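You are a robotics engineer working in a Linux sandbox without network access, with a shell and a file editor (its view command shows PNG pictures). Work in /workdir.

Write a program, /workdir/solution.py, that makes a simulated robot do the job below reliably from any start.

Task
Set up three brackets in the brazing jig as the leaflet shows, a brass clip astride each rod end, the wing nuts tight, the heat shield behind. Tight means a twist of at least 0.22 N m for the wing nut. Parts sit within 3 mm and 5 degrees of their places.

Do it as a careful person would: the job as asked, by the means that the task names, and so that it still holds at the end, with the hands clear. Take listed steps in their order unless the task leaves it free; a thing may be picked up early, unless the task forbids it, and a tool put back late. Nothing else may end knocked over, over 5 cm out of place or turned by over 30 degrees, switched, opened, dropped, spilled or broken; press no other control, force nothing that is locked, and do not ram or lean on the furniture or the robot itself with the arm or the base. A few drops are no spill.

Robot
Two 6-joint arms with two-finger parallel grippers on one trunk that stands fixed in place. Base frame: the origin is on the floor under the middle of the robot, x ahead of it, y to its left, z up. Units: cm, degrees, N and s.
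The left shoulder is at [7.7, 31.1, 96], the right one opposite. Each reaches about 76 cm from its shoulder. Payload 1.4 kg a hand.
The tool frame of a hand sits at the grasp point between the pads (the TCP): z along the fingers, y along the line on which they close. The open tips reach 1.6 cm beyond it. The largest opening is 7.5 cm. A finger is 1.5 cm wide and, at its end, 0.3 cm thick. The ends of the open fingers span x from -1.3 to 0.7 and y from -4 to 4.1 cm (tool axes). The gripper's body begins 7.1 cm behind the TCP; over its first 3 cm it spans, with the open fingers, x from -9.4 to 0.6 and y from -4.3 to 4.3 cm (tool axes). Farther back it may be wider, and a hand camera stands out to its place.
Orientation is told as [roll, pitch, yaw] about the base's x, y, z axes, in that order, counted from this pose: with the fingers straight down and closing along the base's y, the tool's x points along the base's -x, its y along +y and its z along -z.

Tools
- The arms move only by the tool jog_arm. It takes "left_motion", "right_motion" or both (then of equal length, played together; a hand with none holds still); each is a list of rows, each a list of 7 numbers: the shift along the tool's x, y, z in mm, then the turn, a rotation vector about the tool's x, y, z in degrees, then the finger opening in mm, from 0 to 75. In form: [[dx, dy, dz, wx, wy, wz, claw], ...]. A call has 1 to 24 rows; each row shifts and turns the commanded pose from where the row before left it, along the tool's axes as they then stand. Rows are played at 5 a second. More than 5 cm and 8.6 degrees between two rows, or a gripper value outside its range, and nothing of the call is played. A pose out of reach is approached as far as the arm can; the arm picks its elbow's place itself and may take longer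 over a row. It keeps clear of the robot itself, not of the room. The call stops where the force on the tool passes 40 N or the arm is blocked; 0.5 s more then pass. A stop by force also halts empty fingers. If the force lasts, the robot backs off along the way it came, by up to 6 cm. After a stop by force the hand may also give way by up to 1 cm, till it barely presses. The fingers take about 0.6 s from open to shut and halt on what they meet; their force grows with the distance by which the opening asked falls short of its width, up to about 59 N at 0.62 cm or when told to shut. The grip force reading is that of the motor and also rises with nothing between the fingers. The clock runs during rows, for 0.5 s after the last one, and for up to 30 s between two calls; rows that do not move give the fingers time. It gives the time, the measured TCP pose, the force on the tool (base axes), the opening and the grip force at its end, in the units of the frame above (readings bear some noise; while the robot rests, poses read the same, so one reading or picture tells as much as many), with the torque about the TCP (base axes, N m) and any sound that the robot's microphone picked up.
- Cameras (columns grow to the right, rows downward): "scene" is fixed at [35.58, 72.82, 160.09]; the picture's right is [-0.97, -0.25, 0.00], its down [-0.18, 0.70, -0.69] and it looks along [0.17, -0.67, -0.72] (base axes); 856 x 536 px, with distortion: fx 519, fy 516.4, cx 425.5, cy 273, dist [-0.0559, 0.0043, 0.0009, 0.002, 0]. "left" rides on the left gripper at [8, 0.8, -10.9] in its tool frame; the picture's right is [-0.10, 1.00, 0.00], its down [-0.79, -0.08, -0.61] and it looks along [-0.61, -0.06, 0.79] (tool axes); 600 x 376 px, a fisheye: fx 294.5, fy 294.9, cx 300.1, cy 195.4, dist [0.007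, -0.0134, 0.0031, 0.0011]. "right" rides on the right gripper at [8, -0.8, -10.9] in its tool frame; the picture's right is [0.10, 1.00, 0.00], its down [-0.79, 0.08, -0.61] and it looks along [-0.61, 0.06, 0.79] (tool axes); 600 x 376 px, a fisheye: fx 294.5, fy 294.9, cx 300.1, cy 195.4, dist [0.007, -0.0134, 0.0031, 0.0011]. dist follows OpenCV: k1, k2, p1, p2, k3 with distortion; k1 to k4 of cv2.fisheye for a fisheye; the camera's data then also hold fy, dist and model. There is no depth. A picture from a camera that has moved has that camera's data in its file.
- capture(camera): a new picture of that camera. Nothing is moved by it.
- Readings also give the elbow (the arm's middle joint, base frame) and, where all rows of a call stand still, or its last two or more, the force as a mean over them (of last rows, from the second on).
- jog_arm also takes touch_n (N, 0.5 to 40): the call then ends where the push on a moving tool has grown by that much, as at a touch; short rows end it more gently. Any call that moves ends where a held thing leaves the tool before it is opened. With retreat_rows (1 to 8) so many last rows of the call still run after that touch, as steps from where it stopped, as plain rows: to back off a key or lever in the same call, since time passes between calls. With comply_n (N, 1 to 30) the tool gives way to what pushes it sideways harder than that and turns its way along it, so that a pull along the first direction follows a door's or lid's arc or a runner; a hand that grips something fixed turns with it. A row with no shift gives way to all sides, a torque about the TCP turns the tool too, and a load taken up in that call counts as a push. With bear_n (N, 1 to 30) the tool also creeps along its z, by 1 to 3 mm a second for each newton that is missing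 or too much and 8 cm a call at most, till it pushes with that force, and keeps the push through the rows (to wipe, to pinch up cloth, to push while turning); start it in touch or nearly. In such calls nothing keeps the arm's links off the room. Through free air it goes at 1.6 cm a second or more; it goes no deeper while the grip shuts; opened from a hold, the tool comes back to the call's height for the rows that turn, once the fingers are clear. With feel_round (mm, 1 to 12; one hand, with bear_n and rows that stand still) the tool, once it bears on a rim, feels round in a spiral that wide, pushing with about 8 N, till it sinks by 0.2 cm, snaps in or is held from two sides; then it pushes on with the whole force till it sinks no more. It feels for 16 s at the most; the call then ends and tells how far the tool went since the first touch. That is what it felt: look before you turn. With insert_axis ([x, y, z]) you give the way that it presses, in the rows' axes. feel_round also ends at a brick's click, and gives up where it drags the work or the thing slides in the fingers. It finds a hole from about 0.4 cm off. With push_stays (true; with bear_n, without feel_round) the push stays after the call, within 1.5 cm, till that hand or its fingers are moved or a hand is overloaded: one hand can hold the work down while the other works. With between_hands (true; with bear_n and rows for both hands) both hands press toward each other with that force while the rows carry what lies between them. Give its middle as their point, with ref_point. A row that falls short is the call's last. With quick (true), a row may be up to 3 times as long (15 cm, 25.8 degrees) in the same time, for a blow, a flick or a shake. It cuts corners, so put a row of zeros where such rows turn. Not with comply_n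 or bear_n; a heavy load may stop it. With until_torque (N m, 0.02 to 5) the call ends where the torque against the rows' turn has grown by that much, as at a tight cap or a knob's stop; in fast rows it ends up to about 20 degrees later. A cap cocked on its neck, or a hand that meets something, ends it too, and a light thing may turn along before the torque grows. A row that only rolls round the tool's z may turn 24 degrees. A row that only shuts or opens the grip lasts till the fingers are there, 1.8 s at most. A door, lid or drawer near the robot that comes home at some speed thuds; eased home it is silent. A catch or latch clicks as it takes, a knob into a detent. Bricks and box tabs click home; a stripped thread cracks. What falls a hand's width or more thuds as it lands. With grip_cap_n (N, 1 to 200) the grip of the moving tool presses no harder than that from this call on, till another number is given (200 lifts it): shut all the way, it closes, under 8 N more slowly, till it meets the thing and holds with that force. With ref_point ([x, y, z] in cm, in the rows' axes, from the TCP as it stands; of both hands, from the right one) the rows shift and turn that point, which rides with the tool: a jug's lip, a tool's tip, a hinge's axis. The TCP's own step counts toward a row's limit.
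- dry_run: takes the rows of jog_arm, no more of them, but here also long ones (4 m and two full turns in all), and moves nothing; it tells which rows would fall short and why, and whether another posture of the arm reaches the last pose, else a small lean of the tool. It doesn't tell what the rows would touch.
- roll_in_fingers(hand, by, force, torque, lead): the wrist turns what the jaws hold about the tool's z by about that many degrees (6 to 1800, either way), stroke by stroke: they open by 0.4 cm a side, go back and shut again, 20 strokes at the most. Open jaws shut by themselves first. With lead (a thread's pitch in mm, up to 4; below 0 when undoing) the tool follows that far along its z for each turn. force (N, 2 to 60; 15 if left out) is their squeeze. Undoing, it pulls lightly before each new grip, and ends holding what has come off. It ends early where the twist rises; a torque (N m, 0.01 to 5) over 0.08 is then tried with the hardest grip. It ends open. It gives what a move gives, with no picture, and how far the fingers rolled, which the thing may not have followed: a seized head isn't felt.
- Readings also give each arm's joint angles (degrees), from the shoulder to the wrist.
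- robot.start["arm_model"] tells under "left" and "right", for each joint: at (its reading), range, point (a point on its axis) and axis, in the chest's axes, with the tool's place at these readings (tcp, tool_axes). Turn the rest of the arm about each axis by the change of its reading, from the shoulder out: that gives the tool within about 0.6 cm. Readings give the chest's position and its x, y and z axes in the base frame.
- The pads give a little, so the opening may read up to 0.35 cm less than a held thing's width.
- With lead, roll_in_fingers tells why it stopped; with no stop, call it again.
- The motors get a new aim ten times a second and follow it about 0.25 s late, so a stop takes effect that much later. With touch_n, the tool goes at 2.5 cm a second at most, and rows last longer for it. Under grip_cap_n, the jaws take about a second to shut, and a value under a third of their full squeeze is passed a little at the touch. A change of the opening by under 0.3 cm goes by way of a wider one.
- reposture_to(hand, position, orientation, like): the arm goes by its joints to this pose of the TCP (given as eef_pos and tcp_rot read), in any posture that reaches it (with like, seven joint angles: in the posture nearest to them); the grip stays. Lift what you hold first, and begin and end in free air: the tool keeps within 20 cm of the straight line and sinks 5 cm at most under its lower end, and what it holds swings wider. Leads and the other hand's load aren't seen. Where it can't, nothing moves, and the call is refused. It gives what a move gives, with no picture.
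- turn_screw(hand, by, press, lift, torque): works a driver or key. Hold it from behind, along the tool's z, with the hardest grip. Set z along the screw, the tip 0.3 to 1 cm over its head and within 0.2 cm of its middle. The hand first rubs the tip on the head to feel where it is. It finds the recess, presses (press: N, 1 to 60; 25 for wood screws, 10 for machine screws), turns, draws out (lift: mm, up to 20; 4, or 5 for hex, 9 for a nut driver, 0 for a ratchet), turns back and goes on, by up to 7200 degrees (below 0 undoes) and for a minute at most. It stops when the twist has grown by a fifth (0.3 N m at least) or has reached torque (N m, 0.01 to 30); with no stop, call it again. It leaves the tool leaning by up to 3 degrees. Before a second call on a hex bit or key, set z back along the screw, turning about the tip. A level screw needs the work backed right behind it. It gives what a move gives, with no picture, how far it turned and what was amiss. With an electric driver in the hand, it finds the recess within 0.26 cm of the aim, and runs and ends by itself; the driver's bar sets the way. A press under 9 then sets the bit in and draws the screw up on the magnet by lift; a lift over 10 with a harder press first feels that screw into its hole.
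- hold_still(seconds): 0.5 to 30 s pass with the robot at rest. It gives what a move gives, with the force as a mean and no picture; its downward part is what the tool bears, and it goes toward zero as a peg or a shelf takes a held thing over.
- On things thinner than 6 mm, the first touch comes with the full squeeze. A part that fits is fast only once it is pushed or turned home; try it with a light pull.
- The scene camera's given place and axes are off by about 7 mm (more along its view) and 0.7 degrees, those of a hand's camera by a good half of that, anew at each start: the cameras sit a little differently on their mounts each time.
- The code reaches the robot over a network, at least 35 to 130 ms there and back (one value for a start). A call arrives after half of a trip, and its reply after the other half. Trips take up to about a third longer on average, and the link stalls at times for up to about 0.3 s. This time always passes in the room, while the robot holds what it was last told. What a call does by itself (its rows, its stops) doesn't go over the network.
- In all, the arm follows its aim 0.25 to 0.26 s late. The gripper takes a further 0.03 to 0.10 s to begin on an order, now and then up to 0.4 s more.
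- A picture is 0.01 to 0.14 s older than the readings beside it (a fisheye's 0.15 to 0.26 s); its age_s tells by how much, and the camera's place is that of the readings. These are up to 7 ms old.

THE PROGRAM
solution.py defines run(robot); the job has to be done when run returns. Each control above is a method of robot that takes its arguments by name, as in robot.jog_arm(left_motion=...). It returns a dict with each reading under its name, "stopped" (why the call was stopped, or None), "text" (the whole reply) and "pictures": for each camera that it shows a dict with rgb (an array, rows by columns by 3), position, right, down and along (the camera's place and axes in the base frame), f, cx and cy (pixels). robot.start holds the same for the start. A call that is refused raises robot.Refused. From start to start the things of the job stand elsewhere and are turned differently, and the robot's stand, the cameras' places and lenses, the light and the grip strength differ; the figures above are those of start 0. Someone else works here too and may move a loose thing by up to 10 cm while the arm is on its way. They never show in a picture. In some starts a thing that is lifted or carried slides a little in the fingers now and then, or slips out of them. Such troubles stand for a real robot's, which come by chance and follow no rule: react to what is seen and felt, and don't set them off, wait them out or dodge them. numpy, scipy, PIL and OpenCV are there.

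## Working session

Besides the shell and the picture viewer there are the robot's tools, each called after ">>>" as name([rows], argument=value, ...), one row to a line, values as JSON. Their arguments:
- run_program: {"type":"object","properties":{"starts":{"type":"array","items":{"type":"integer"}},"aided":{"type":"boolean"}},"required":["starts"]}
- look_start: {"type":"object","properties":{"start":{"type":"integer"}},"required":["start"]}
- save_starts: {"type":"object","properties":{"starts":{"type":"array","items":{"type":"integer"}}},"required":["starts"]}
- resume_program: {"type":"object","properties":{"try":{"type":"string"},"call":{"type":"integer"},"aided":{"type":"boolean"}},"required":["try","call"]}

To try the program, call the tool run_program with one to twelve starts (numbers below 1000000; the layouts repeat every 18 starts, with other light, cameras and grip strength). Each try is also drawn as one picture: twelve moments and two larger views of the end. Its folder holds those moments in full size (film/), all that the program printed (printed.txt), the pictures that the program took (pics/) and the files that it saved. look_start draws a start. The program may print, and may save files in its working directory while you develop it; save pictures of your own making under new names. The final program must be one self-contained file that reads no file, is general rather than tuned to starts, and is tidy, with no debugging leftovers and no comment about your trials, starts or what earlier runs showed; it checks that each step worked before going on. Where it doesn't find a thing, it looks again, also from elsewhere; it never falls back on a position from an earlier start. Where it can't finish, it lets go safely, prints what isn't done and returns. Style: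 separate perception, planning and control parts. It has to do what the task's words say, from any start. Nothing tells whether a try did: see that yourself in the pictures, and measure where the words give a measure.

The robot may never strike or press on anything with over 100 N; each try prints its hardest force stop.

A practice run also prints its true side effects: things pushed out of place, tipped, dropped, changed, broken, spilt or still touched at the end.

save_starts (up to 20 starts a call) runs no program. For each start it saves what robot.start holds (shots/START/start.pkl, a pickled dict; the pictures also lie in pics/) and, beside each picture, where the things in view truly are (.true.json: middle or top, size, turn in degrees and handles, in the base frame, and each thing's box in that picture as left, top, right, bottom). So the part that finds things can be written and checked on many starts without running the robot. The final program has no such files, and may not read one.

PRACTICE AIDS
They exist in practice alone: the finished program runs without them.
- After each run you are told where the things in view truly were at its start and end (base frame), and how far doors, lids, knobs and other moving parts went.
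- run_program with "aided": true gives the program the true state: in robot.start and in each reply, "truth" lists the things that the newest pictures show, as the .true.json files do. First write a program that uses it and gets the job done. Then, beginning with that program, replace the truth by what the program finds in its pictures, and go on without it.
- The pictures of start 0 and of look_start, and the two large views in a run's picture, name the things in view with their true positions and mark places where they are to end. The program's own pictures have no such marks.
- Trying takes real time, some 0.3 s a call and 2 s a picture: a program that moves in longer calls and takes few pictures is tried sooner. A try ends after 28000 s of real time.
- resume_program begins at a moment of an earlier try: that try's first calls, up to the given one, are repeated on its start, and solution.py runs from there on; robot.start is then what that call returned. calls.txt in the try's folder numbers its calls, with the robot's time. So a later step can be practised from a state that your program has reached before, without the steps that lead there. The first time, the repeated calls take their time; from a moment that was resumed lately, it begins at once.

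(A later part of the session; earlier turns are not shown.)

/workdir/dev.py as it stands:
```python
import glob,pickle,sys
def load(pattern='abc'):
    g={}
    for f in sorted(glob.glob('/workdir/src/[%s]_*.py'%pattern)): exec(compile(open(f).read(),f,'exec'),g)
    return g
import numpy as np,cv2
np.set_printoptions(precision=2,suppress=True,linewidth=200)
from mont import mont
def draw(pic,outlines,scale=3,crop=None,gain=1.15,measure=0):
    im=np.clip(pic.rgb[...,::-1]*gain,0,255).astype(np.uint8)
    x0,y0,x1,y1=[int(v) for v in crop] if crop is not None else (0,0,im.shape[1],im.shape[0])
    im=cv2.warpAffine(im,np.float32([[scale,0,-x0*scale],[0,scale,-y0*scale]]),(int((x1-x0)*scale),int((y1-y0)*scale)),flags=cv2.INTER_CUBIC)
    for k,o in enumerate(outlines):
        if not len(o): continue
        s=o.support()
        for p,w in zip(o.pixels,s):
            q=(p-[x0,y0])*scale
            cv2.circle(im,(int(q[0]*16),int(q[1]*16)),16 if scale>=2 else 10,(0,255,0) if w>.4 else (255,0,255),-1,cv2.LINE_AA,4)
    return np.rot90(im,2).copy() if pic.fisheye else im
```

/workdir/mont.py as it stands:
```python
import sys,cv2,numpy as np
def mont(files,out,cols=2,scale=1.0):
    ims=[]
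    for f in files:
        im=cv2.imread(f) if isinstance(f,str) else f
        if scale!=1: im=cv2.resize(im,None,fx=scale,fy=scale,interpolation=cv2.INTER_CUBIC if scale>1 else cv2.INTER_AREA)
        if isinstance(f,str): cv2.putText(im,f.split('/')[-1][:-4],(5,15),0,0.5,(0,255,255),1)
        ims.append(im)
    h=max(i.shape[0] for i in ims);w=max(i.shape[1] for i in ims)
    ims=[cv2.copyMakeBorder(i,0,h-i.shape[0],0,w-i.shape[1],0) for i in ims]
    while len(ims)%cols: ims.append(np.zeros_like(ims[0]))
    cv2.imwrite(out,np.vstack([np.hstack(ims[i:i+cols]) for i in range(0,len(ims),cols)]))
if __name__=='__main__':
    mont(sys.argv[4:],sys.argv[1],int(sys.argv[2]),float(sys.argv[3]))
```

View /workdir/v/a.png

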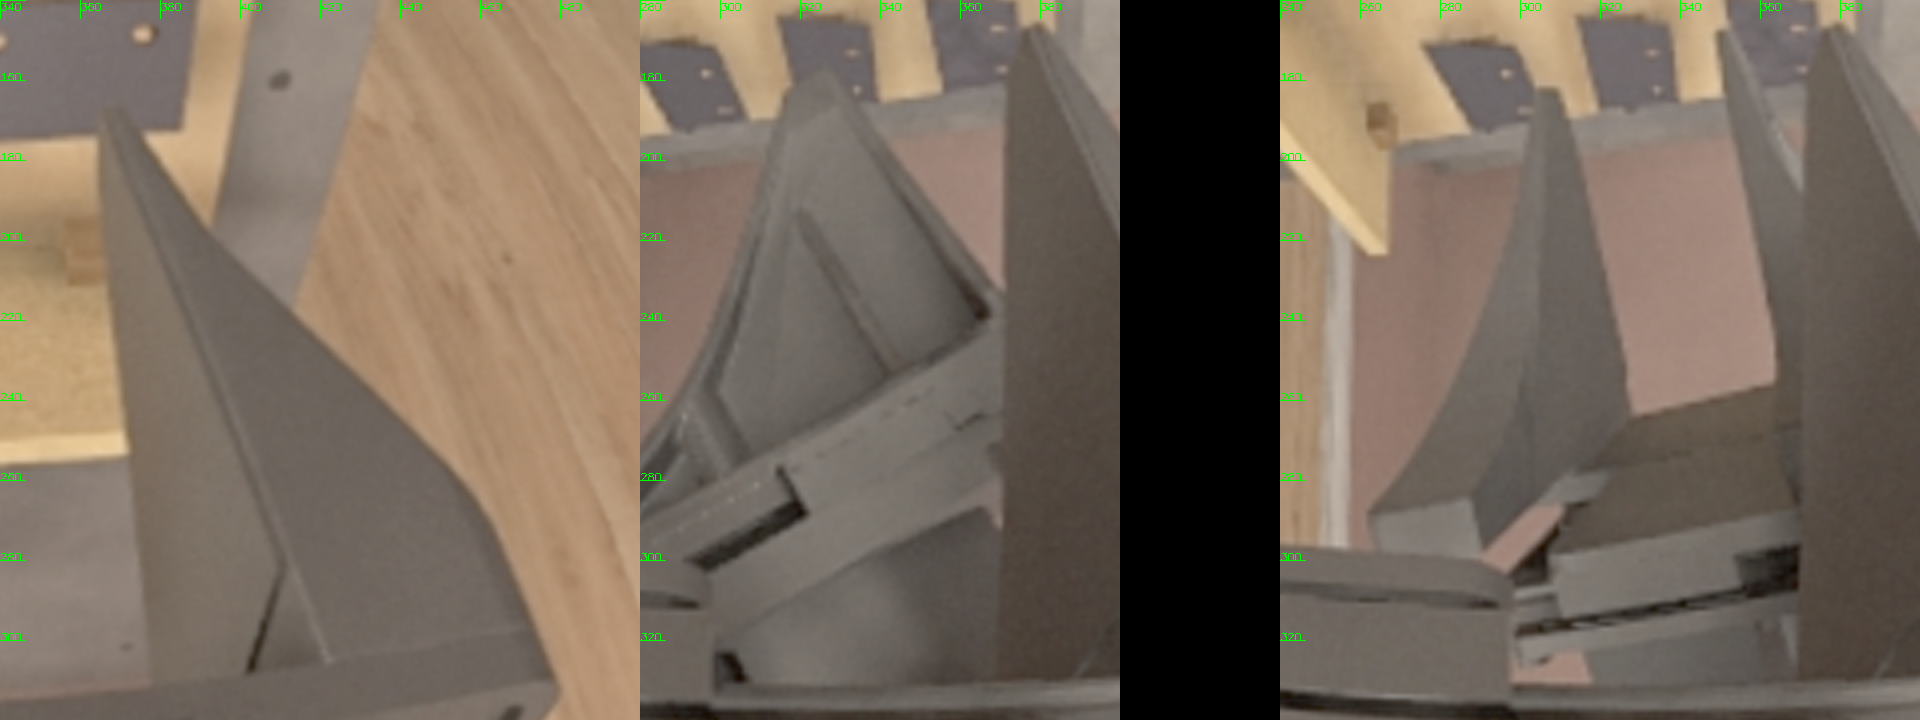

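```bash
cd /workdir && ls && wc -l src/*.py lib0.py dev.py jigfit.py
```

```text
ba0.py
cams0.pkl
dev.py
e1.py
e2.py
e3.py
jig1.pkl
jigfit.py
k0.py
k1.py
leaf.py
lib0.py
mont.py
pics
runs
shots
solution.py
src
start0
v
  181 src/a_geometry.py
  129 src/c_vision.py
   58 lib0.py
   19 dev.py
   47 jigfit.py
  434 total
```

```bash
cd /workdir && cat src/a_geometry.py src/c_vision.py
```

```text
import itertools
import math

import cv2
import numpy as np
from scipy.optimize import least_squares, minimize
from scipy.spatial import ConvexHull
from scipy.spatial.transform import Rotation

# =============================================================================
# Geometry (cm and degrees; a pose is a 4 x 4 matrix)
# =============================================================================

X, Y, Z = np.eye(3)


def rot(axis, degrees):
    """Rotation matrix about a unit axis."""
    x, y, z = axis
    k = np.array([[0, -z, y], [z, 0, -x], [-y, x, 0]], float)
    angle = math.radians(degrees)
    return np.eye(3) + math.sin(angle) * k + (1 - math.cos(angle)) * k @ k


def pose(place=(0, 0, 0), turn=None):
    out = np.eye(4)
    out[:3, 3] = place
    if turn is not None:
        out[:3, :3] = turn
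    return out


def flat_pose(x, y, z, yaw=0.0):
    return pose((x, y, z), rot(Z, yaw))


def inverse(a):
    return pose(-a[:3, :3].T @ a[:3, 3], a[:3, :3].T)


def carry(a, points):
    """The points of a frame, seen from the frame in which it has the pose a."""
    return np.asarray(points, float) @ a[:3, :3].T + a[:3, 3]


def shifted(a, shift):
    return pose(a[:3, 3] + shift, a[:3, :3])


def turned(a, turn, pivot):
    """The pose a after a turn about a point, both given in the outer frame."""
    return pose(pivot + turn @ (a[:3, 3] - pivot), turn @ a[:3, :3])


def step_pose(step):
    """Pose from a shift and a rotation vector in degrees."""
    angle = np.linalg.norm(step[3:])
    return pose(step[:3], rot(np.asarray(step[3:]) / angle, angle) if angle > 1e-9 else None)


def pose_step(a):
    return np.r_[a[:3, 3], Rotation.from_matrix(a[:3, :3]).as_rotvec(degrees=True)]


def between(a, b, share):
    """The pose at a share of the straight way from a to b."""
    return a @ step_pose(pose_step(inverse(a) @ b) * share)


def distance(a, b):
    return float(np.linalg.norm(a[:3, 3] - b[:3, 3]))


def angle_between(a, b):
    return math.degrees(math.acos(np.clip((np.trace(a[:3, :3].T @ b[:3, :3]) - 1) / 2, -1, 1)))


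def yaw_of(a):
    return math.degrees(math.atan2(a[1, 0], a[0, 0]))


def tilt_of(a):
    return math.degrees(math.acos(np.clip(a[2, 2], -1, 1)))


def wrap(degrees, period=360.0):
    return (degrees + period / 2) % period - period / 2


def unit(v):
    v = np.asarray(v, float)
    return v / np.maximum(np.linalg.norm(v, axis=-1, keepdims=True), 1e-12)


def box(xs, ys, zs):
    return np.array(list(itertools.product(xs, ys, zs)), float)


def prism(outline, low, high):
    return np.array([(x, y, z) for z in (low, high) for x, y in outline], float)


def arc(x, y, radius, first=0.0, last=360.0, count=25):
    angles = np.radians(np.linspace(first, last, count))
    return np.c_[x + radius * np.cos(angles), y + radius * np.sin(angles)]


def lathe(x, y, profile):
    """Points of a round upright body; the profile lists (radius, height)."""
    return np.array([(u, v, z) for radius, z in profile for u, v in arc(x, y, radius)[:-1]])


class Shape:
    """A rigid body made of convex pieces, with points along the edges that a camera may see."""

    def __init__(self, spacing=0.25):
        self.spacing = spacing
        self.pieces = []
        self._edges = []
        self._samples = None

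    def add(self, points, shade=0, edges=True, keep=None, crease=32.0):
        """Add a convex piece. shade is -1 if it is darker than what lies round it."""
        hull = ConvexHull(points)
        corners = hull.points[hull.vertices]
        middle = (corners.min(0) + corners.max(0)) / 2
        planes = hull.equations[np.unique(hull.equations.round(5), axis=0, return_index=True)[1]]
        self.pieces.append((planes, middle, np.linalg.norm(corners - middle, axis=1).max(), corners))
        for face, (triangle, neighbours) in enumerate(zip(hull.simplices, hull.neighbors)):
            for k, other in enumerate(neighbours):
                one, two = hull.equations[face, :3], hull.equations[other, :3]
                if edges and other > face and one @ two < 0.9999:
                    a, b = hull.points[np.delete(triangle, k)]
                    if keep is None or keep(a, b):
                        self._edges.append((a, b, one, two, one @ two < math.cos(math.radians(crease)), shade))
        return self

    def mark(self, line, normal):
        """Add a line that lies on a face, such as the rim of a hole."""
        normal = np.array(normal, float)
        self._edges += [(a, b, normal, normal, True, 0) for a, b in zip(line, line[1:])]
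        return self

    @property
    def samples(self):
        """Points, tangents, the two faces' normals, whether sharp, shade and length of edge."""
        if self._samples is None:
            rows = []
            for a, b, one, two, sharp, shade in self._edges:
                length = np.linalg.norm(b - a)
                count = max(1, round(length / self.spacing))
                for share in (np.arange(count) + 0.5) / count:
                    rows.append((a + share * (b - a), (b - a) / length, one, two, sharp, shade, length / count))
            self._samples = [np.array(column) for column in zip(*rows)]
        return self._samples

    def hides(self, eye, points, slack=0.03):
        """Which of the points the body hides from the eye (all in its own frame)."""
        hidden = np.zeros(len(points), bool)
        rays = points - eye
        lengths = np.linalg.norm(rays, axis=1)
        rays = rays / lengths[:, None]
        for planes, middle, radius, _ in self.pieces:
            along = rays @ (middle - eye)
            near = np.flatnonzero(((middle - eye) @ (middle - eye) - along ** 2 < radius ** 2)
                                  & (along - radius < lengths) & ~hidden)
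            if near.size:
                height = planes[:, :3] @ eye + planes[:, 3] + slack
                slope = rays[near] @ planes[:, :3].T
                reach = -height / np.where(np.abs(slope) < 1e-9, 1e-9, slope)
                enter = np.where(slope < -1e-9, reach, 0).max(1)
                leave = np.where(slope >= -1e-9, reach, np.inf).min(1)
                hidden[near] = enter < np.minimum(leave, lengths[near])
        return hidden

    def gap(self, points):
        """About how far each point lies outside the body; below zero inside."""
        gaps = np.full(len(points), np.inf)
        for planes, _, _, _ in self.pieces:
            gaps = np.minimum(gaps, (points @ planes[:, :3].T + planes[:, 3]).max(1))
        return gaps


# =============================================================================
# Perception: pictures, and fitting the edges of known shapes to them
# =============================================================================

class Picture:
    """One camera picture with its lens."""

    DIRECTIONS = 8

    def __init__(self, data):
        self.rgb = np.asarray(data["rgb"], np.float32)
        self.focal = np.array([data["f"], data.get("fy", data["f"])], float)
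        self.centre = np.array([data["cx"], data["cy"]], float)
        self.dist = np.asarray(data.get("dist", np.zeros(5)), float)
        self.fisheye = data.get("model") == "fisheye"
        axes = Rotation.from_matrix(np.array([data["right"], data["down"], data["along"]], float).T)
        self.told = pose(data["position"], axes.as_matrix())
        self.size = np.array(self.rgb.shape[1::-1])
        self.rgb *= 170.0 / max(np.percentile(self.rgb.max(2), 90), 30.0)
        self.smooth = cv2.GaussianBlur(self.rgb, (0, 0), 0.6)
        self.slopes = [cv2.Sobel(self.smooth, cv2.CV_32F, *order, scale=0.125) for order in ((1, 0), (0, 1))]
        self._ridges = {}

    def pixels(self, points):
        """Where points of the camera's frame show."""
        x, y, z = np.moveaxis(points, -1, 0)
        k = self.dist
        if self.fisheye:
            radius = np.maximum(np.hypot(x, y), 1e-9)
            angle = np.arctan2(radius, z)
            a = angle * angle
            scale = angle * (1 + a * (k[0] + a * (k[1] + a * (k[2] + a * k[3])))) / radius
            return np.stack([x * scale, y * scale], -1) * self.focal + self.centre
        x, y = x / np.maximum(z, 1e-3), y / np.maximum(z, 1e-3)
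        a = np.minimum(x * x + y * y, 2.0)
        scale = 1 + a * (k[0] + a * (k[1] + a * k[4]))
        return np.stack([x * scale + 2 * k[2] * x * y + k[3] * (a + 2 * x * x),
                         y * scale + 2 * k[3] * x * y + k[2] * (a + 2 * y * y)], -1) * self.focal + self.centre

    def covers(self, pixels, margin=3.0):
        inside = ((pixels > margin) & (pixels < self.size - 1 - margin)).all(-1)
        if self.fisheye:
            inside &= np.linalg.norm(pixels - self.centre, axis=-1) < 1.0 * self.focal[0] - margin
        return inside

    @staticmethod
    def sample(image, pixels):
        maps = pixels.astype(np.float32)
        return cv2.remap(image, maps[..., 0], maps[..., 1], cv2.INTER_LINEAR, borderMode=cv2.BORDER_REPLICATE)

    def ridges(self, blur):
        """For each of some directions, how much of an edge across it lies near each pixel."""
        if blur not in self._ridges:
            light = cv2.GaussianBlur(self.smooth.mean(2), (0, 0), 2.0) + 40.0
            maps = []
            for angle in np.arange(self.DIRECTIONS) * math.pi / self.DIRECTIONS:
                c, s = math.cos(angle), math.sin(angle)
                across = np.linalg.norm(c * self.slopes[0] + s * self.slopes[1], axis=2)
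                along = np.linalg.norm(c * self.slopes[1] - s * self.slopes[0], axis=2)
                edge = np.maximum(across - 1.5 * along, 0) / light
                maps.append(cv2.GaussianBlur(edge / (edge + 0.06), (0, 0), blur))
            self._ridges[blur] = np.array(maps)
        return self._ridges[blur]


class Outline:
    """The edge points of some bodies that a picture should show.

    bodies and screens list (shape, pose) in a frame of the caller's choice, and camera is the
    camera's pose in that frame. Screens only hide things.
    """

    def __init__(self, picture, camera, bodies, screens=(), margin=3.0):
        self.picture = picture
        eye = camera[:3, 3]
        columns = []
        for index, (shape, where) in enumerate(bodies):
            points, tangents, one, two, sharp, shade, length = shape.samples
            to_eye = unit(carry(inverse(where), eye) - points)
            faces = np.c_[(one * to_eye).sum(1), (two * to_eye).sum(1)]
            rim = (faces > 0).sum(1) == 1
            seen = rim | (sharp & (faces.min(1) > 0.08))
            turn = where[:3, :3].T
            columns.append((carry(where, points[seen]), tangents[seen] @ turn, (one + two)[seen] @ turn,
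                            (shade * rim)[seen], length[seen], np.full(seen.sum(), index)))
        points, tangents, outward, shade, length, owner = (np.concatenate(c) for c in zip(*columns))
        view = inverse(camera)
        keep = picture.covers(picture.pixels(carry(view, points)), margin) & (carry(view, points)[:, 2] > 1)
        for group, slack in ((bodies, 0.03), (screens, -0.05)):
            for shape, where in group:
                back, rest = inverse(where), np.flatnonzero(keep)
                keep[rest] = ~shape.hides(carry(back, eye), carry(back, points[rest]), slack)
        self.points, self.tangents, self.shade, self.owner = points[keep], tangents[keep], shade[keep], owner[keep]
        self.pixels = picture.pixels(carry(view, self.points))
        along = (picture.pixels(carry(view, self.points + 0.01 * self.tangents)) - self.pixels) / 0.01
        out = picture.pixels(carry(view, self.points + 0.01 * outward[keep])) - self.pixels
        self.normals = unit(along)[:, ::-1] * (1, -1)
        self.normals *= np.where((self.normals * out).sum(1) < 0, -1, 1)[:, None]
        self.weights = np.minimum(np.linalg.norm(along, axis=1) * length[keep] / 4.0, 1.0)

    def __len__(self):
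        return len(self.points)

    def measure(self, span):
        """How far along its normal each point finds an edge (pixels), and how clear that is (0 to 1)."""
        picture = self.picture
        steps = np.arange(-math.ceil(span) - 1, math.ceil(span) + 1.1, 0.5)
        spots = self.pixels[:, None] + steps[:, None] * self.normals[:, None]
        gx, gy = (picture.sample(s, spots) for s in picture.slopes)
        nx, ny = self.normals[:, 0, None, None], self.normals[:, 1, None, None]
        across, along = gx * nx + gy * ny, gy * nx - gx * ny
        strength = np.linalg.norm(across, axis=2)
        light = picture.sample(picture.smooth, spots).mean(2) + 40.0
        clear = np.maximum(strength - np.linalg.norm(along, axis=2), 0) / light
        clear[across.sum(2) * self.shade[:, None] > 0] = 0
        clear = clear / (clear + 0.05)
        peak = (strength[:, 1:-1] >= strength[:, :-2]) & (strength[:, 1:-1] > strength[:, 2:])
        merit = peak * clear[:, 1:-1] * np.exp(-0.5 * (steps[1:-1] / (0.6 * span)) ** 2)
        rows, best = np.arange(len(self)), merit.argmax(1) + 1
        before, at, after = (strength[rows, best + k] for k in (-1, 0, 1))
        offsets = steps[best] + 0.25 * np.clip((before - after) / np.minimum(before - 2 * at + after, -1e-6), -1, 1)
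        return offsets, clear[rows, best] * (merit.max(1) > 0)

    def support(self, tolerance=1.0):
        """For each point, how well the picture bears it out (0 to 1)."""
        offsets, clear = self.measure(2.5)
        return np.minimum(clear / 0.5, 1) * np.exp(-0.5 * (offsets / tolerance) ** 2)
```

```bash
cd /workdir && cat lib0.py dev.py jigfit.py e3.py
```

```text
import numpy as np, pickle, cv2
from scipy.spatial.transform import Rotation as Rot
np.set_printoptions(precision=2,suppress=True,linewidth=200)
R0=np.diag([-1.,1,-1])
def Rx(a): a=np.radians(a);c,s=np.cos(a),np.sin(a);return np.array([[1,0,0],[0,c,-s],[0,s,c]])
def Ry(a): a=np.radians(a);c,s=np.cos(a),np.sin(a);return np.array([[c,0,s],[0,1,0],[-s,0,c]])
def Rz(a): a=np.radians(a);c,s=np.cos(a),np.sin(a);return np.array([[c,-s,0],[s,c,0],[0,0,1]])
def Rrpy(r): return Rz(r[2])@Ry(r[1])@Rx(r[0])@R0
def lean(az,tilt): return Rz(az)@Ry(-tilt)@R0
L1,L2,B=26.4,np.hypot(24.5,6),np.degrees(np.arctan2(6,24.5))
SH={'left':np.array([6,30,96.]),'right':np.array([6,-30,96.])}
def ik(p,R,sh):
    W=p-16.63*R[:,2]-4.4*R[:,0]-sh
    q1=np.degrees(np.arctan2(W[1],W[0]));A=Rz(-q1);W=A@W;Rl=A@R;z=Rl[:,2]
    phi=np.degrees(np.arctan2(z[0],z[2]))%360;q5=np.degrees(np.arcsin(z[1]))
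    r=W[0]-2-7.4*np.sin(np.radians(phi));h=W[2]-7.4*np.cos(np.radians(phi));D=np.hypot(r,h)
    M=(Ry(phi)@Rx(-q5)).T@Rl;q6=np.degrees(np.arctan2(M[1,0],M[0,0]))
    e=np.arccos(np.clip((D*D-L1*L1-L2*L2)/(2*L1*L2),-1,1))
    q2=np.degrees(np.arctan2(r,h)-np.arctan2(L2*np.sin(e),L1+L2*np.cos(e)));q3=np.degrees(e)+B
    return np.array([q1,q2,q3,phi-q2-q3,q5,q6]),L1+L2-D
def fk(q,sh):
    A=Rz(q[0]);phi=q[1]+q[2]+q[3]
    W=np.array([2,0,0])+L1*Ry(q[1])[:,2]+L2*Ry(q[1]+q[2]-B)[:,2]+7.4*Ry(phi)[:,2]
    R=A@Ry(phi)@Rx(-q[4])@Rz(q[5])
    return sh+A@W+16.63*R[:,2]+4.4*R[:,0],R
def ok(p,R,sh,m=0.5):
    q,s=ik(p,R,sh);return s>m and abs(q[3])<87 and abs(q[4])<86 and abs(q[5])<116
class Arm:
    def __init__(s,robot,h):
        s.robot,s.h,s.sh=robot,h,SH[h];s.read(robot.start);s.cp,s.cR=s.p,s.R;s.w=75;s.log=[]
    def read(s,r):
        s.r=r;s.p=np.array(r[s.h+'_eef_pos']);s.R=Rrpy(r[s.h+'_tcp_rot']);s.f=np.array(r[s.h+'_wrist_force']);s.q=ik(s.p,s.R,s.sh)[0]
    def play(s,poses,w=None,**kw):
        if w is not None: s.w=w
        rows=[];p,R=s.cp,s.cR
        for pn,Rn in poses:
            rows.append([float(x) for x in (*(R.T@(pn-p)*10),*Rot.from_matrix(R.T@Rn).as_rotvec(degrees=True),s.w)]);p,R=pn,Rn
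        for i in range(0,len(rows),24):
            r=s.robot.jog_arm(**{s.h+'_motion':rows[i:i+24]},**kw)
            if r['stopped']: print('STOP',r['stopped']);break
        s.cp,s.cR=p,R;s.read(r);s.log.append((s.cp,s.cR,r[s.h+'_joint angles'],s.p,s.R,s.f,r['clock']))
        return r
    def joint(s,p,R,w=None,still=1):
        p=np.array(p,float)
        if not ok(p,R,s.sh): print('UNREACHABLE',p,ik(p,R,s.sh));return None
        q0=ik(s.cp,s.cR,s.sh)[0];q1=ik(p,R,s.sh)[0]
        for n in range(1,200):
            P=[fk(q0+(q1-q0)*i/n,s.sh) for i in range(n+1)]
            if all(np.linalg.norm(a[0]-b[0])<3.5 and Rot.from_matrix(a[1].T@b[1]).magnitude()<np.radians(7.5) for a,b in zip(P,P[1:])): break
        return s.play(P[1:]+[P[-1]]*still,w)
    def line(s,p,R=None,step=2,w=None,still=1,**kw):
        p=np.array(p,float);R=s.cR if R is None else R
        rv=Rot.from_matrix(s.cR.T@R).as_rotvec();n=int(max(1,np.ceil(np.linalg.norm(p-s.cp)/step),np.ceil(np.degrees(np.linalg.norm(rv))/7)))
        P=[(s.cp+(p-s.cp)*i/n,s.cR@Rot.from_rotvec(rv*i/n).as_matrix()) for i in range(1,n+1)]
        if not all(ok(*x,s.sh) for x in P): print('UNREACHABLE line',p);return None
        return s.play(P+[P[-1]]*still,w,**kw)
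    def cap(s,name,LOG):
        r=s.robot.capture(camera=s.h);LOG.append((name,s.h,r['pictures'][s.h],s.p,s.R,r.get('truth')));return r
import glob,pickle,sys
def load(pattern='abc'):
    g={}
    for f in sorted(glob.glob('/workdir/src/[%s]_*.py'%pattern)): exec(compile(open(f).read(),f,'exec'),g)
    return g
import numpy as np,cv2
np.set_printoptions(precision=2,suppress=True,linewidth=200)
from mont import mont
def draw(pic,outlines,scale=3,crop=None,gain=1.15,measure=0):
    im=np.clip(pic.rgb[...,::-1]*gain,0,255).astype(np.uint8)
    x0,y0,x1,y1=[int(v) for v in crop] if crop is not None else (0,0,im.shape[1],im.shape[0])
    im=cv2.warpAffine(im,np.float32([[scale,0,-x0*scale],[0,scale,-y0*scale]]),(int((x1-x0)*scale),int((y1-y0)*scale)),flags=cv2.INTER_CUBIC)
    for k,o in enumerate(outlines):
        if not len(o): continue
        s=o.support()
        for p,w in zip(o.pixels,s):
            q=(p-[x0,y0])*scale
            cv2.circle(im,(int(q[0]*16),int(q[1]*16)),16 if scale>=2 else 10,(0,255,0) if w>.4 else (255,0,255),-1,cv2.LINE_AA,4)
    return np.rot90(im,2).copy() if pic.fisheye else im
from dev import *
globals().update(load('ac'))
G=dict(sB=-4.43,sF=-7.95,sL=4.18,sR=-3.03,rB=6.42,rF=-1.5,rW=2.55,rz=.2,fW=2.0,fx=2.9,fF=-1.5,fz=.7,tr=.4,tz=2.9,jF=-10.8,jB=10.6,jL=17.,jR=-17.,jz=-.85,
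 p1x=-7.4,p1y=3.3,p2x=-7.4,p2y=-.8,pr=.28,ph=.5,pt=1.0,bx=6.0,bh=.7,bt=1.2,kx=9.0,kw=.7,kt=.3,ki=9.3,ko=11.7,kh=1.2,kz=2.6,kv=1.05)
def jig(g):
    g=type('g',(),g);s=Shape()
    s.add(box((g.jF,g.jB),(g.jR,g.jL),(g.jz-.3,g.jz)),keep=lambda a,b:min(a[2],b[2])>g.jz-.01)
    for y in(11.5,0,-11.5):
        s.add(box((g.sF,g.sB),(y+g.sR,y+g.sL),(g.jz,0)))
        s.add(box((g.rF,g.rB),(y-g.rW,y+g.rW),(g.jz,g.rz)))
        s.add(prism([*arc(g.fx,y,g.fW,-90,90,13),(g.fF,y+g.fW),(g.fF,y-g.fW)],g.rz,g.fz))
        s.add(lathe(0,y,[(g.tr,g.fz),(g.tr,g.tz)]))
        for x,yy in((g.p1x,g.p1y),(g.p2x,g.p2y)): s.add(lathe(x,y+yy,[(g.pr,0),(g.pr,g.ph),(.05,g.pt)]),crease=80)
        s.add(lathe(g.bx,y,[(g.pr,g.rz),(g.pr,g.bh),(.05,g.bt)]),crease=80)
    for sy in(1,-1):
        for sx in(1,-1):
            s.add(box((g.kx+sx*g.kw,g.kx+sx*(g.kw+g.kt)),(sy*g.ki,sy*g.ko),(g.jz,g.kz)),shade=-1)
    return s
def finger_mask(px):
    u,v=px.T
    return (v>285)|((v>140)&(u>215-(v-140)*.85)&(u<245))|((v>140)&(u>370)&(u<400+(v-140)*1.0))
def joint_fit(build,G,views,free,iters=(5,4,3,2,2),mask=finger_mask,prior=1.0,fixcam=False):
    G0=dict(G)
    for span in iters:
        S=build(G);P0=S.samples[0];dP=[]
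        from scipy.spatial import cKDTree
        tree=cKDTree(P0)
        for n in free:
            g=dict(G);g[n]+=.002;S2=build(g);P1=S2.samples[0];t1=S2.samples[1]
            i=cKDTree(np.c_[P1,np.abs(t1)*.2]).query(np.c_[P0,np.abs(S.samples[1])*.2])[1];d=P1[i]-P0;d-=t1[i]*(d*t1[i]).sum(1)[:,None];d[np.linalg.norm(d,axis=1)>.01]=0;dP.append(d/.002)
        n=len(free);N=n+6*len(views);H=np.zeros((N,N));b=np.zeros(N);err=[]
        for k,(pic,cam) in enumerate(views):
            o=Outline(pic,cam,[(S,np.eye(4))]);off,cl=o.measure(span);w=o.weights*cl*~mask(o.pixels)/(1+(off/(.3*span))**2)**2
            idx=tree.query(o.points)[1];J=np.zeros((len(o),N));V=inverse(cam)
            for j in range(n): J[:,j]=((pic.pixels(carry(V,o.points+dP[j][idx]*.001))-o.pixels)*o.normals).sum(1)/.001
            for j in range(6*(not fixcam)): J[:,n+6*k+j]=((pic.pixels(carry(inverse(cam@step_pose(np.eye(6)[j]*.001)),o.points))-o.pixels)*o.normals).sum(1)/.001
            H+=J.T@(J*w[:,None]);b+=J.T@(w*off);err.append(np.sqrt((w*off**2).sum()/w.sum()))
        H+=np.diag([prior]*n+[.01]*(N-n));b[:n]+=prior*np.array([G0[k]-G[k] for k in free]);x=np.linalg.solve(H,b)
        for j,k in enumerate(free): G[k]+=x[j]
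        for k,v in enumerate(views): v[1]=v[1]@step_pose(x[n+6*k:n+6*k+6])
    print(np.array(err));print({k:round(float(G[k]),2) for k in free})
if __name__=='__main__':
    LOG,_,_=pickle.load(open('runs/003_start8/log.pkl','rb'));D={l[0]:l[2] for l in LOG};C=pickle.load(open('cams0.pkl','rb'))
    views=[[Picture(D[k]),pose(*C[k])] for k in sorted(C)]
    joint_fit(jig,G,views,[],(6,5,4,3));joint_fit(jig,G,views,list(G),(6,5,4,3,3,2,2))
    pickle.dump((G,[v[1] for v in views]),open('jig1.pkl','wb'));S=jig(G)
    mont([draw(views[k][0],[Outline(*views[k],[(S,np.eye(4))])],3,c) for k,c in((0,(90,0,400,250)),(4,(120,60,430,310)))],'v/a.png',2)
def run(robot):
    LOG=[];A={h:Arm(robot,h) for h in SH};L,R=A['left'],A['right']
    rng=np.random.default_rng(1)
    def cap(a,n): a.cap(n,LOG);LOG[-1]=LOG[-1]+(a.r[a.h+'_gripper_width'],a.r[a.h+'_wrist_force'],a.r[a.h+'_moment'],a.r[a.h+'_joint angles'])
    for h,s in(('left',1),('right',-1)):
        a=A[h];a.joint([40,25*s,100],lean(0,20))
        if s>0: a.joint([58,6,92],lean(-10,45))
        else: a.joint([58,-10,92],lean(10,45))
        for w in(75,55,35,15,0):
            a.play([(a.cp,a.cR)]*4,w);cap(a,'fing%s%d'%(h,w))
        a.play([(a.cp,a.cR)]*3,75)
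        n=0
        while n<16:
            p=np.array([rng.uniform(38,62),rng.uniform(-14,20)*s-2,rng.uniform(89,97)]);az=rng.uniform(-85,45)*s;t=rng.uniform(0,50);Rm=lean(az,t)
            c=p+Rm@[8,0,-10.9];look=c+Rm@[-.4,0,.92]*(c[2]-82)/max(.2,-(Rm@[-.4,0,.92])[2])
            if not ok(p,Rm,a.sh,1) or c[2]<90 or abs(look[0]-50)>8 or abs(look[1]+2)>13: continue
            a.joint(p,Rm,still=2);cap(a,'cal%s%d'%(h,n));n+=1
        a.joint([45,15*s,98],lean(0,25))
        if s>0:
            for i,(p,az,t) in enumerate([([57,4,89],-75,35),([62,8,89],-10,40),([57,12,89],-60,35)]):
                if a.joint(p,lean(az,t),still=2): cap(a,'fork%d'%i)
            a.joint([45,25,98],lean(0,25))
            for i,(p,az,t) in enumerate([([42,29,92],0,0),([50,29,92],0,15),([44,33,80],-75,30),([41,31,80],0,40),([55,38,87],-70,15),([40,22,79],0,35),([42,23,79],-40,35)]):
                if a.joint(p,lean(az,t),still=2): cap(a,'lb%d'%i)
        else:
            a.joint([45,-35,98],lean(0,25))
            for i,(p,az,t) in enumerate([([43,-39,93],0,0),([52,-39,90],0,15),([40,-38,80],0,40),([40,-38,80],20,40),([47,-48,79],30,40),([46,-48,79],-30,35),([52,-44,81],60,35),([45,-54,79],-20,30)]):
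                if a.joint(p,lean(az,t),still=2): cap(a,'rb%d'%i)
        a.joint([35,35*s,102],lean(0,10))
    # the right camera looks at the left fingers
    L.joint([42,4,97],lean(-30,25),w=75);R.joint([42,-8,104],lean(75,25),still=2);cap(R,'see0');LOG[-1]+=(L.p,L.R)
    L.joint([42,4,97],lean(0,20),w=0,still=3);cap(R,'see1');LOG[-1]+=(L.p,L.R)
    L.joint([42,4,97],lean(-80,25),w=40,still=3);cap(R,'see2');LOG[-1]+=(L.p,L.R)
    print(robot.dry_run(left_motion=[[1,0,0,0,0,0,40]])['text']);print(robot.dry_run(left_motion=[[-400,0,0,0,0,0,40]])['text'])
    pickle.dump(LOG,open('log.pkl','wb'))
```

View /workdir/start0/pics/000_scene.png

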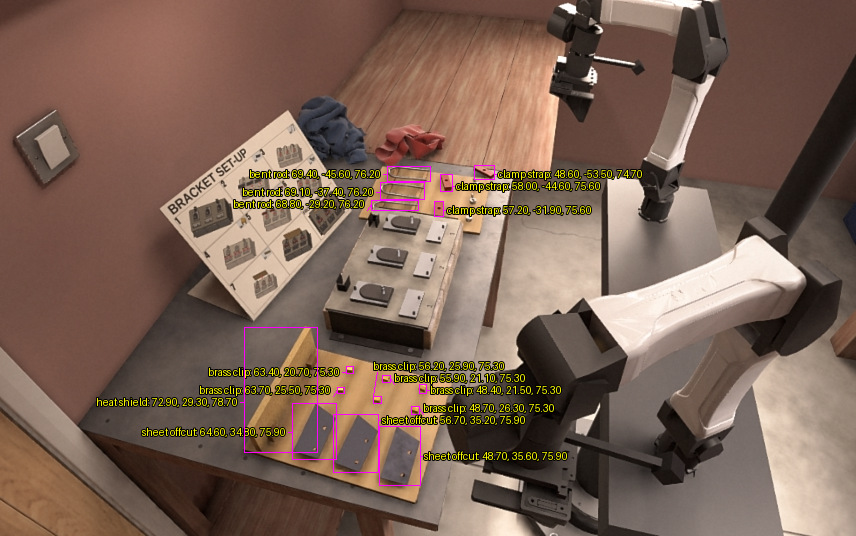

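```bash
cd /workdir && cat > t.py <<'E'
from dev import *
LOG=pickle.load(open('runs/005_start8/log.pkl','rb'));D={l[0]:l for l in LOG}
def im(k,crop=None,s=1,g=1.3):
    a=np.clip(D[k][2]['rgb'][...,::-1]*g,0,255).astype(np.uint8)
    if crop: a=a[crop[1]:crop[3],crop[0]:crop[2]]
    return cv2.resize(np.rot90(a,2),None,fx=s,fy=s,interpolation=cv2.INTER_CUBIC)
mont([im(k,None,1.3) for k in('fingleft75','fingleft0','see0','see1','see2','fingright35')],'v/a.png',2)
print([(k,D[k][6]) for k in D if k.startswith('fing')])
E
python t.py
```

```text
[('fingleft75', 7.5), ('fingleft55', 5.5), ('fingleft35', 3.5), ('fingleft15', 1.5), ('fingleft0', 0.0), ('fingright75', 7.5), ('fingright55', 5.5), ('fingright35', 3.5), ('fingright15', 1.5), ('fingright0', 0.0)]
```

View /workdir/v/a.png

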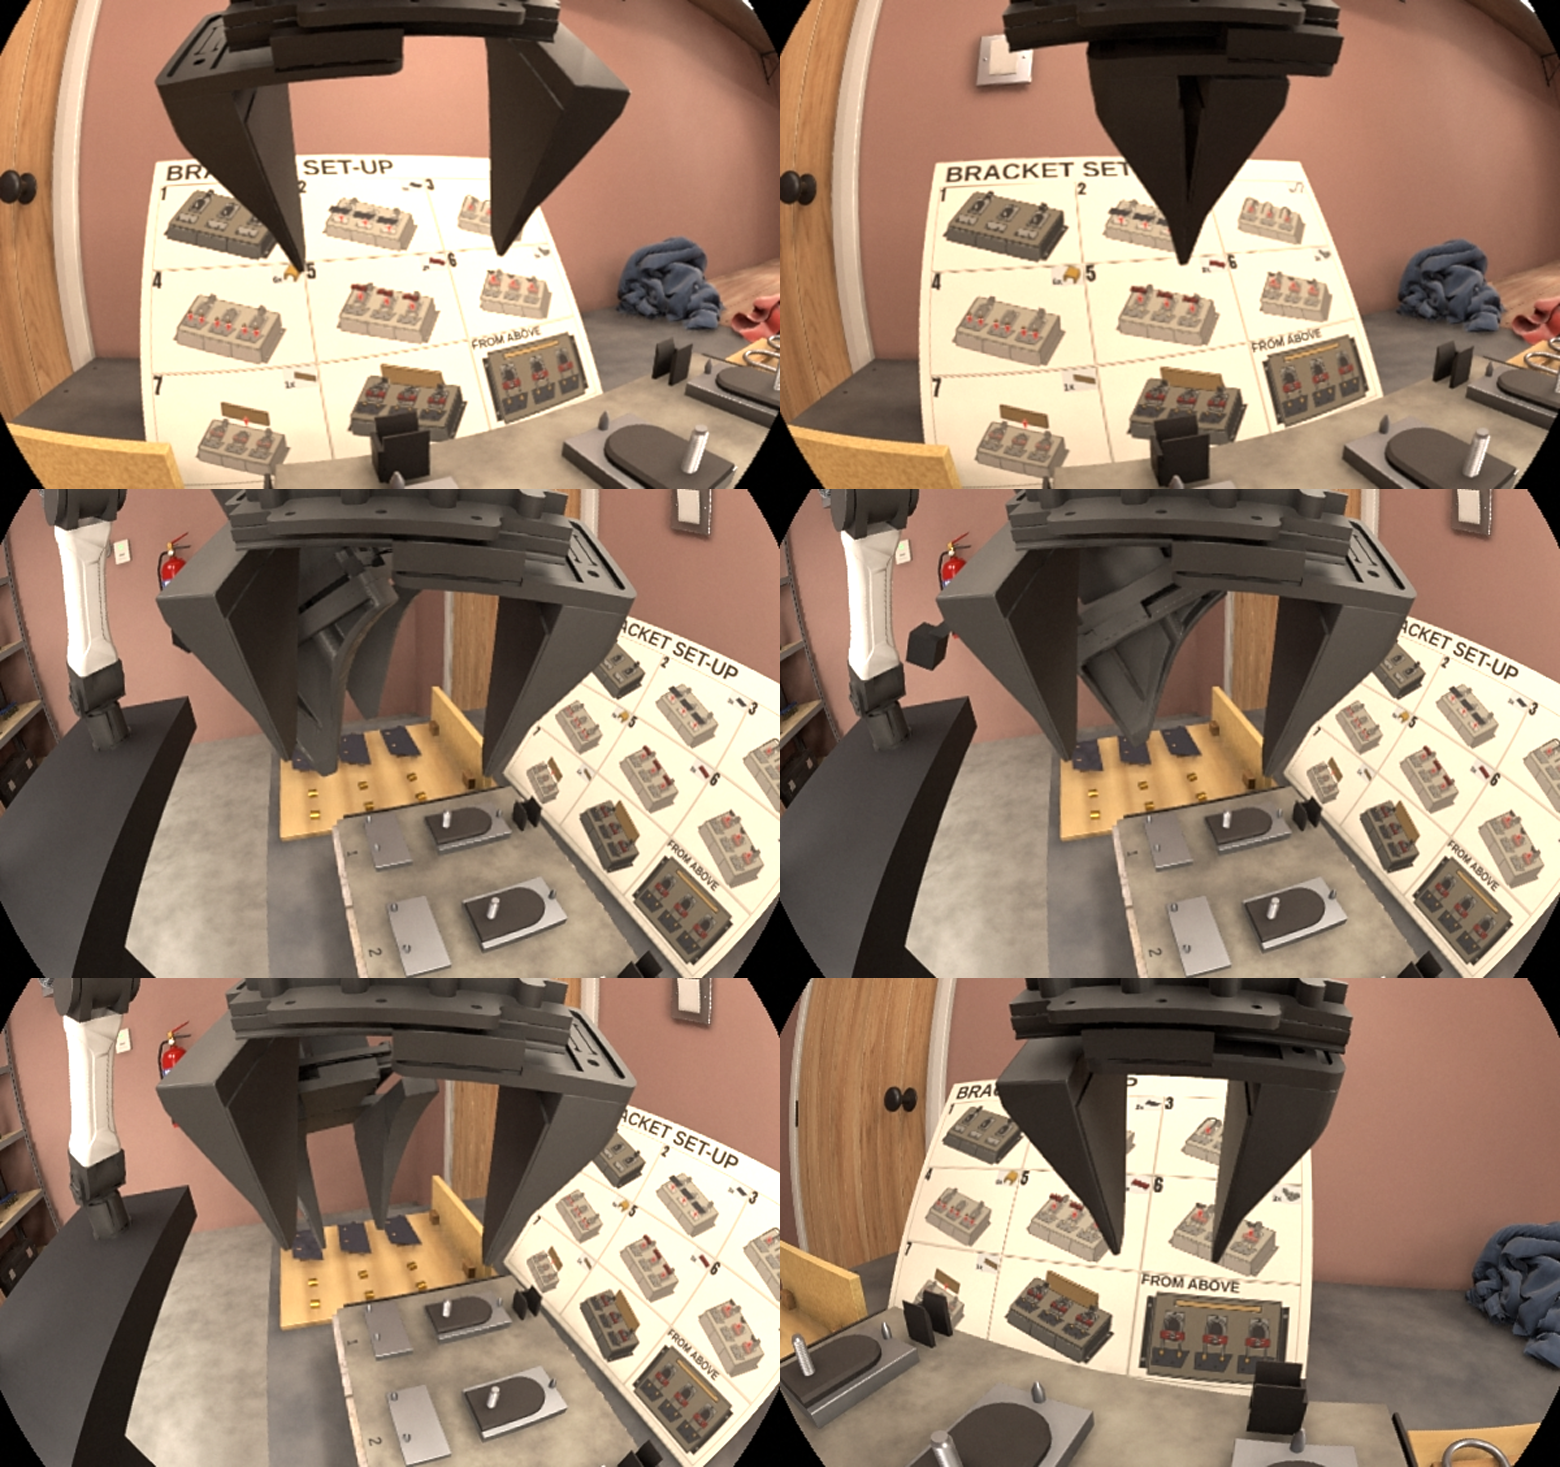

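```bash
cd /workdir && cat > t.py <<'E'
from dev import *
LOG=pickle.load(open('runs/005_start8/log.pkl','rb'));D={l[0]:l for l in LOG}
def im(k,crop=None,s=1,g=0.5):
    a=(255*(D[k][2]['rgb'][...,::-1]/255.)**g).astype(np.uint8)
    if crop: a=a[crop[1]:crop[3],crop[0]:crop[2]]
    return cv2.resize(np.rot90(a,2),None,fx=s,fy=s,interpolation=cv2.INTER_CUBIC)
mont([im('fingleft75',(160,140,460,330),3),im('fingleft15',(160,140,460,330),3),im('see0',(230,140,430,330),3),im('see1',(230,140,430,330),3)],'v/a.png',2)
E
python t.py
```

```text
(no output)
```

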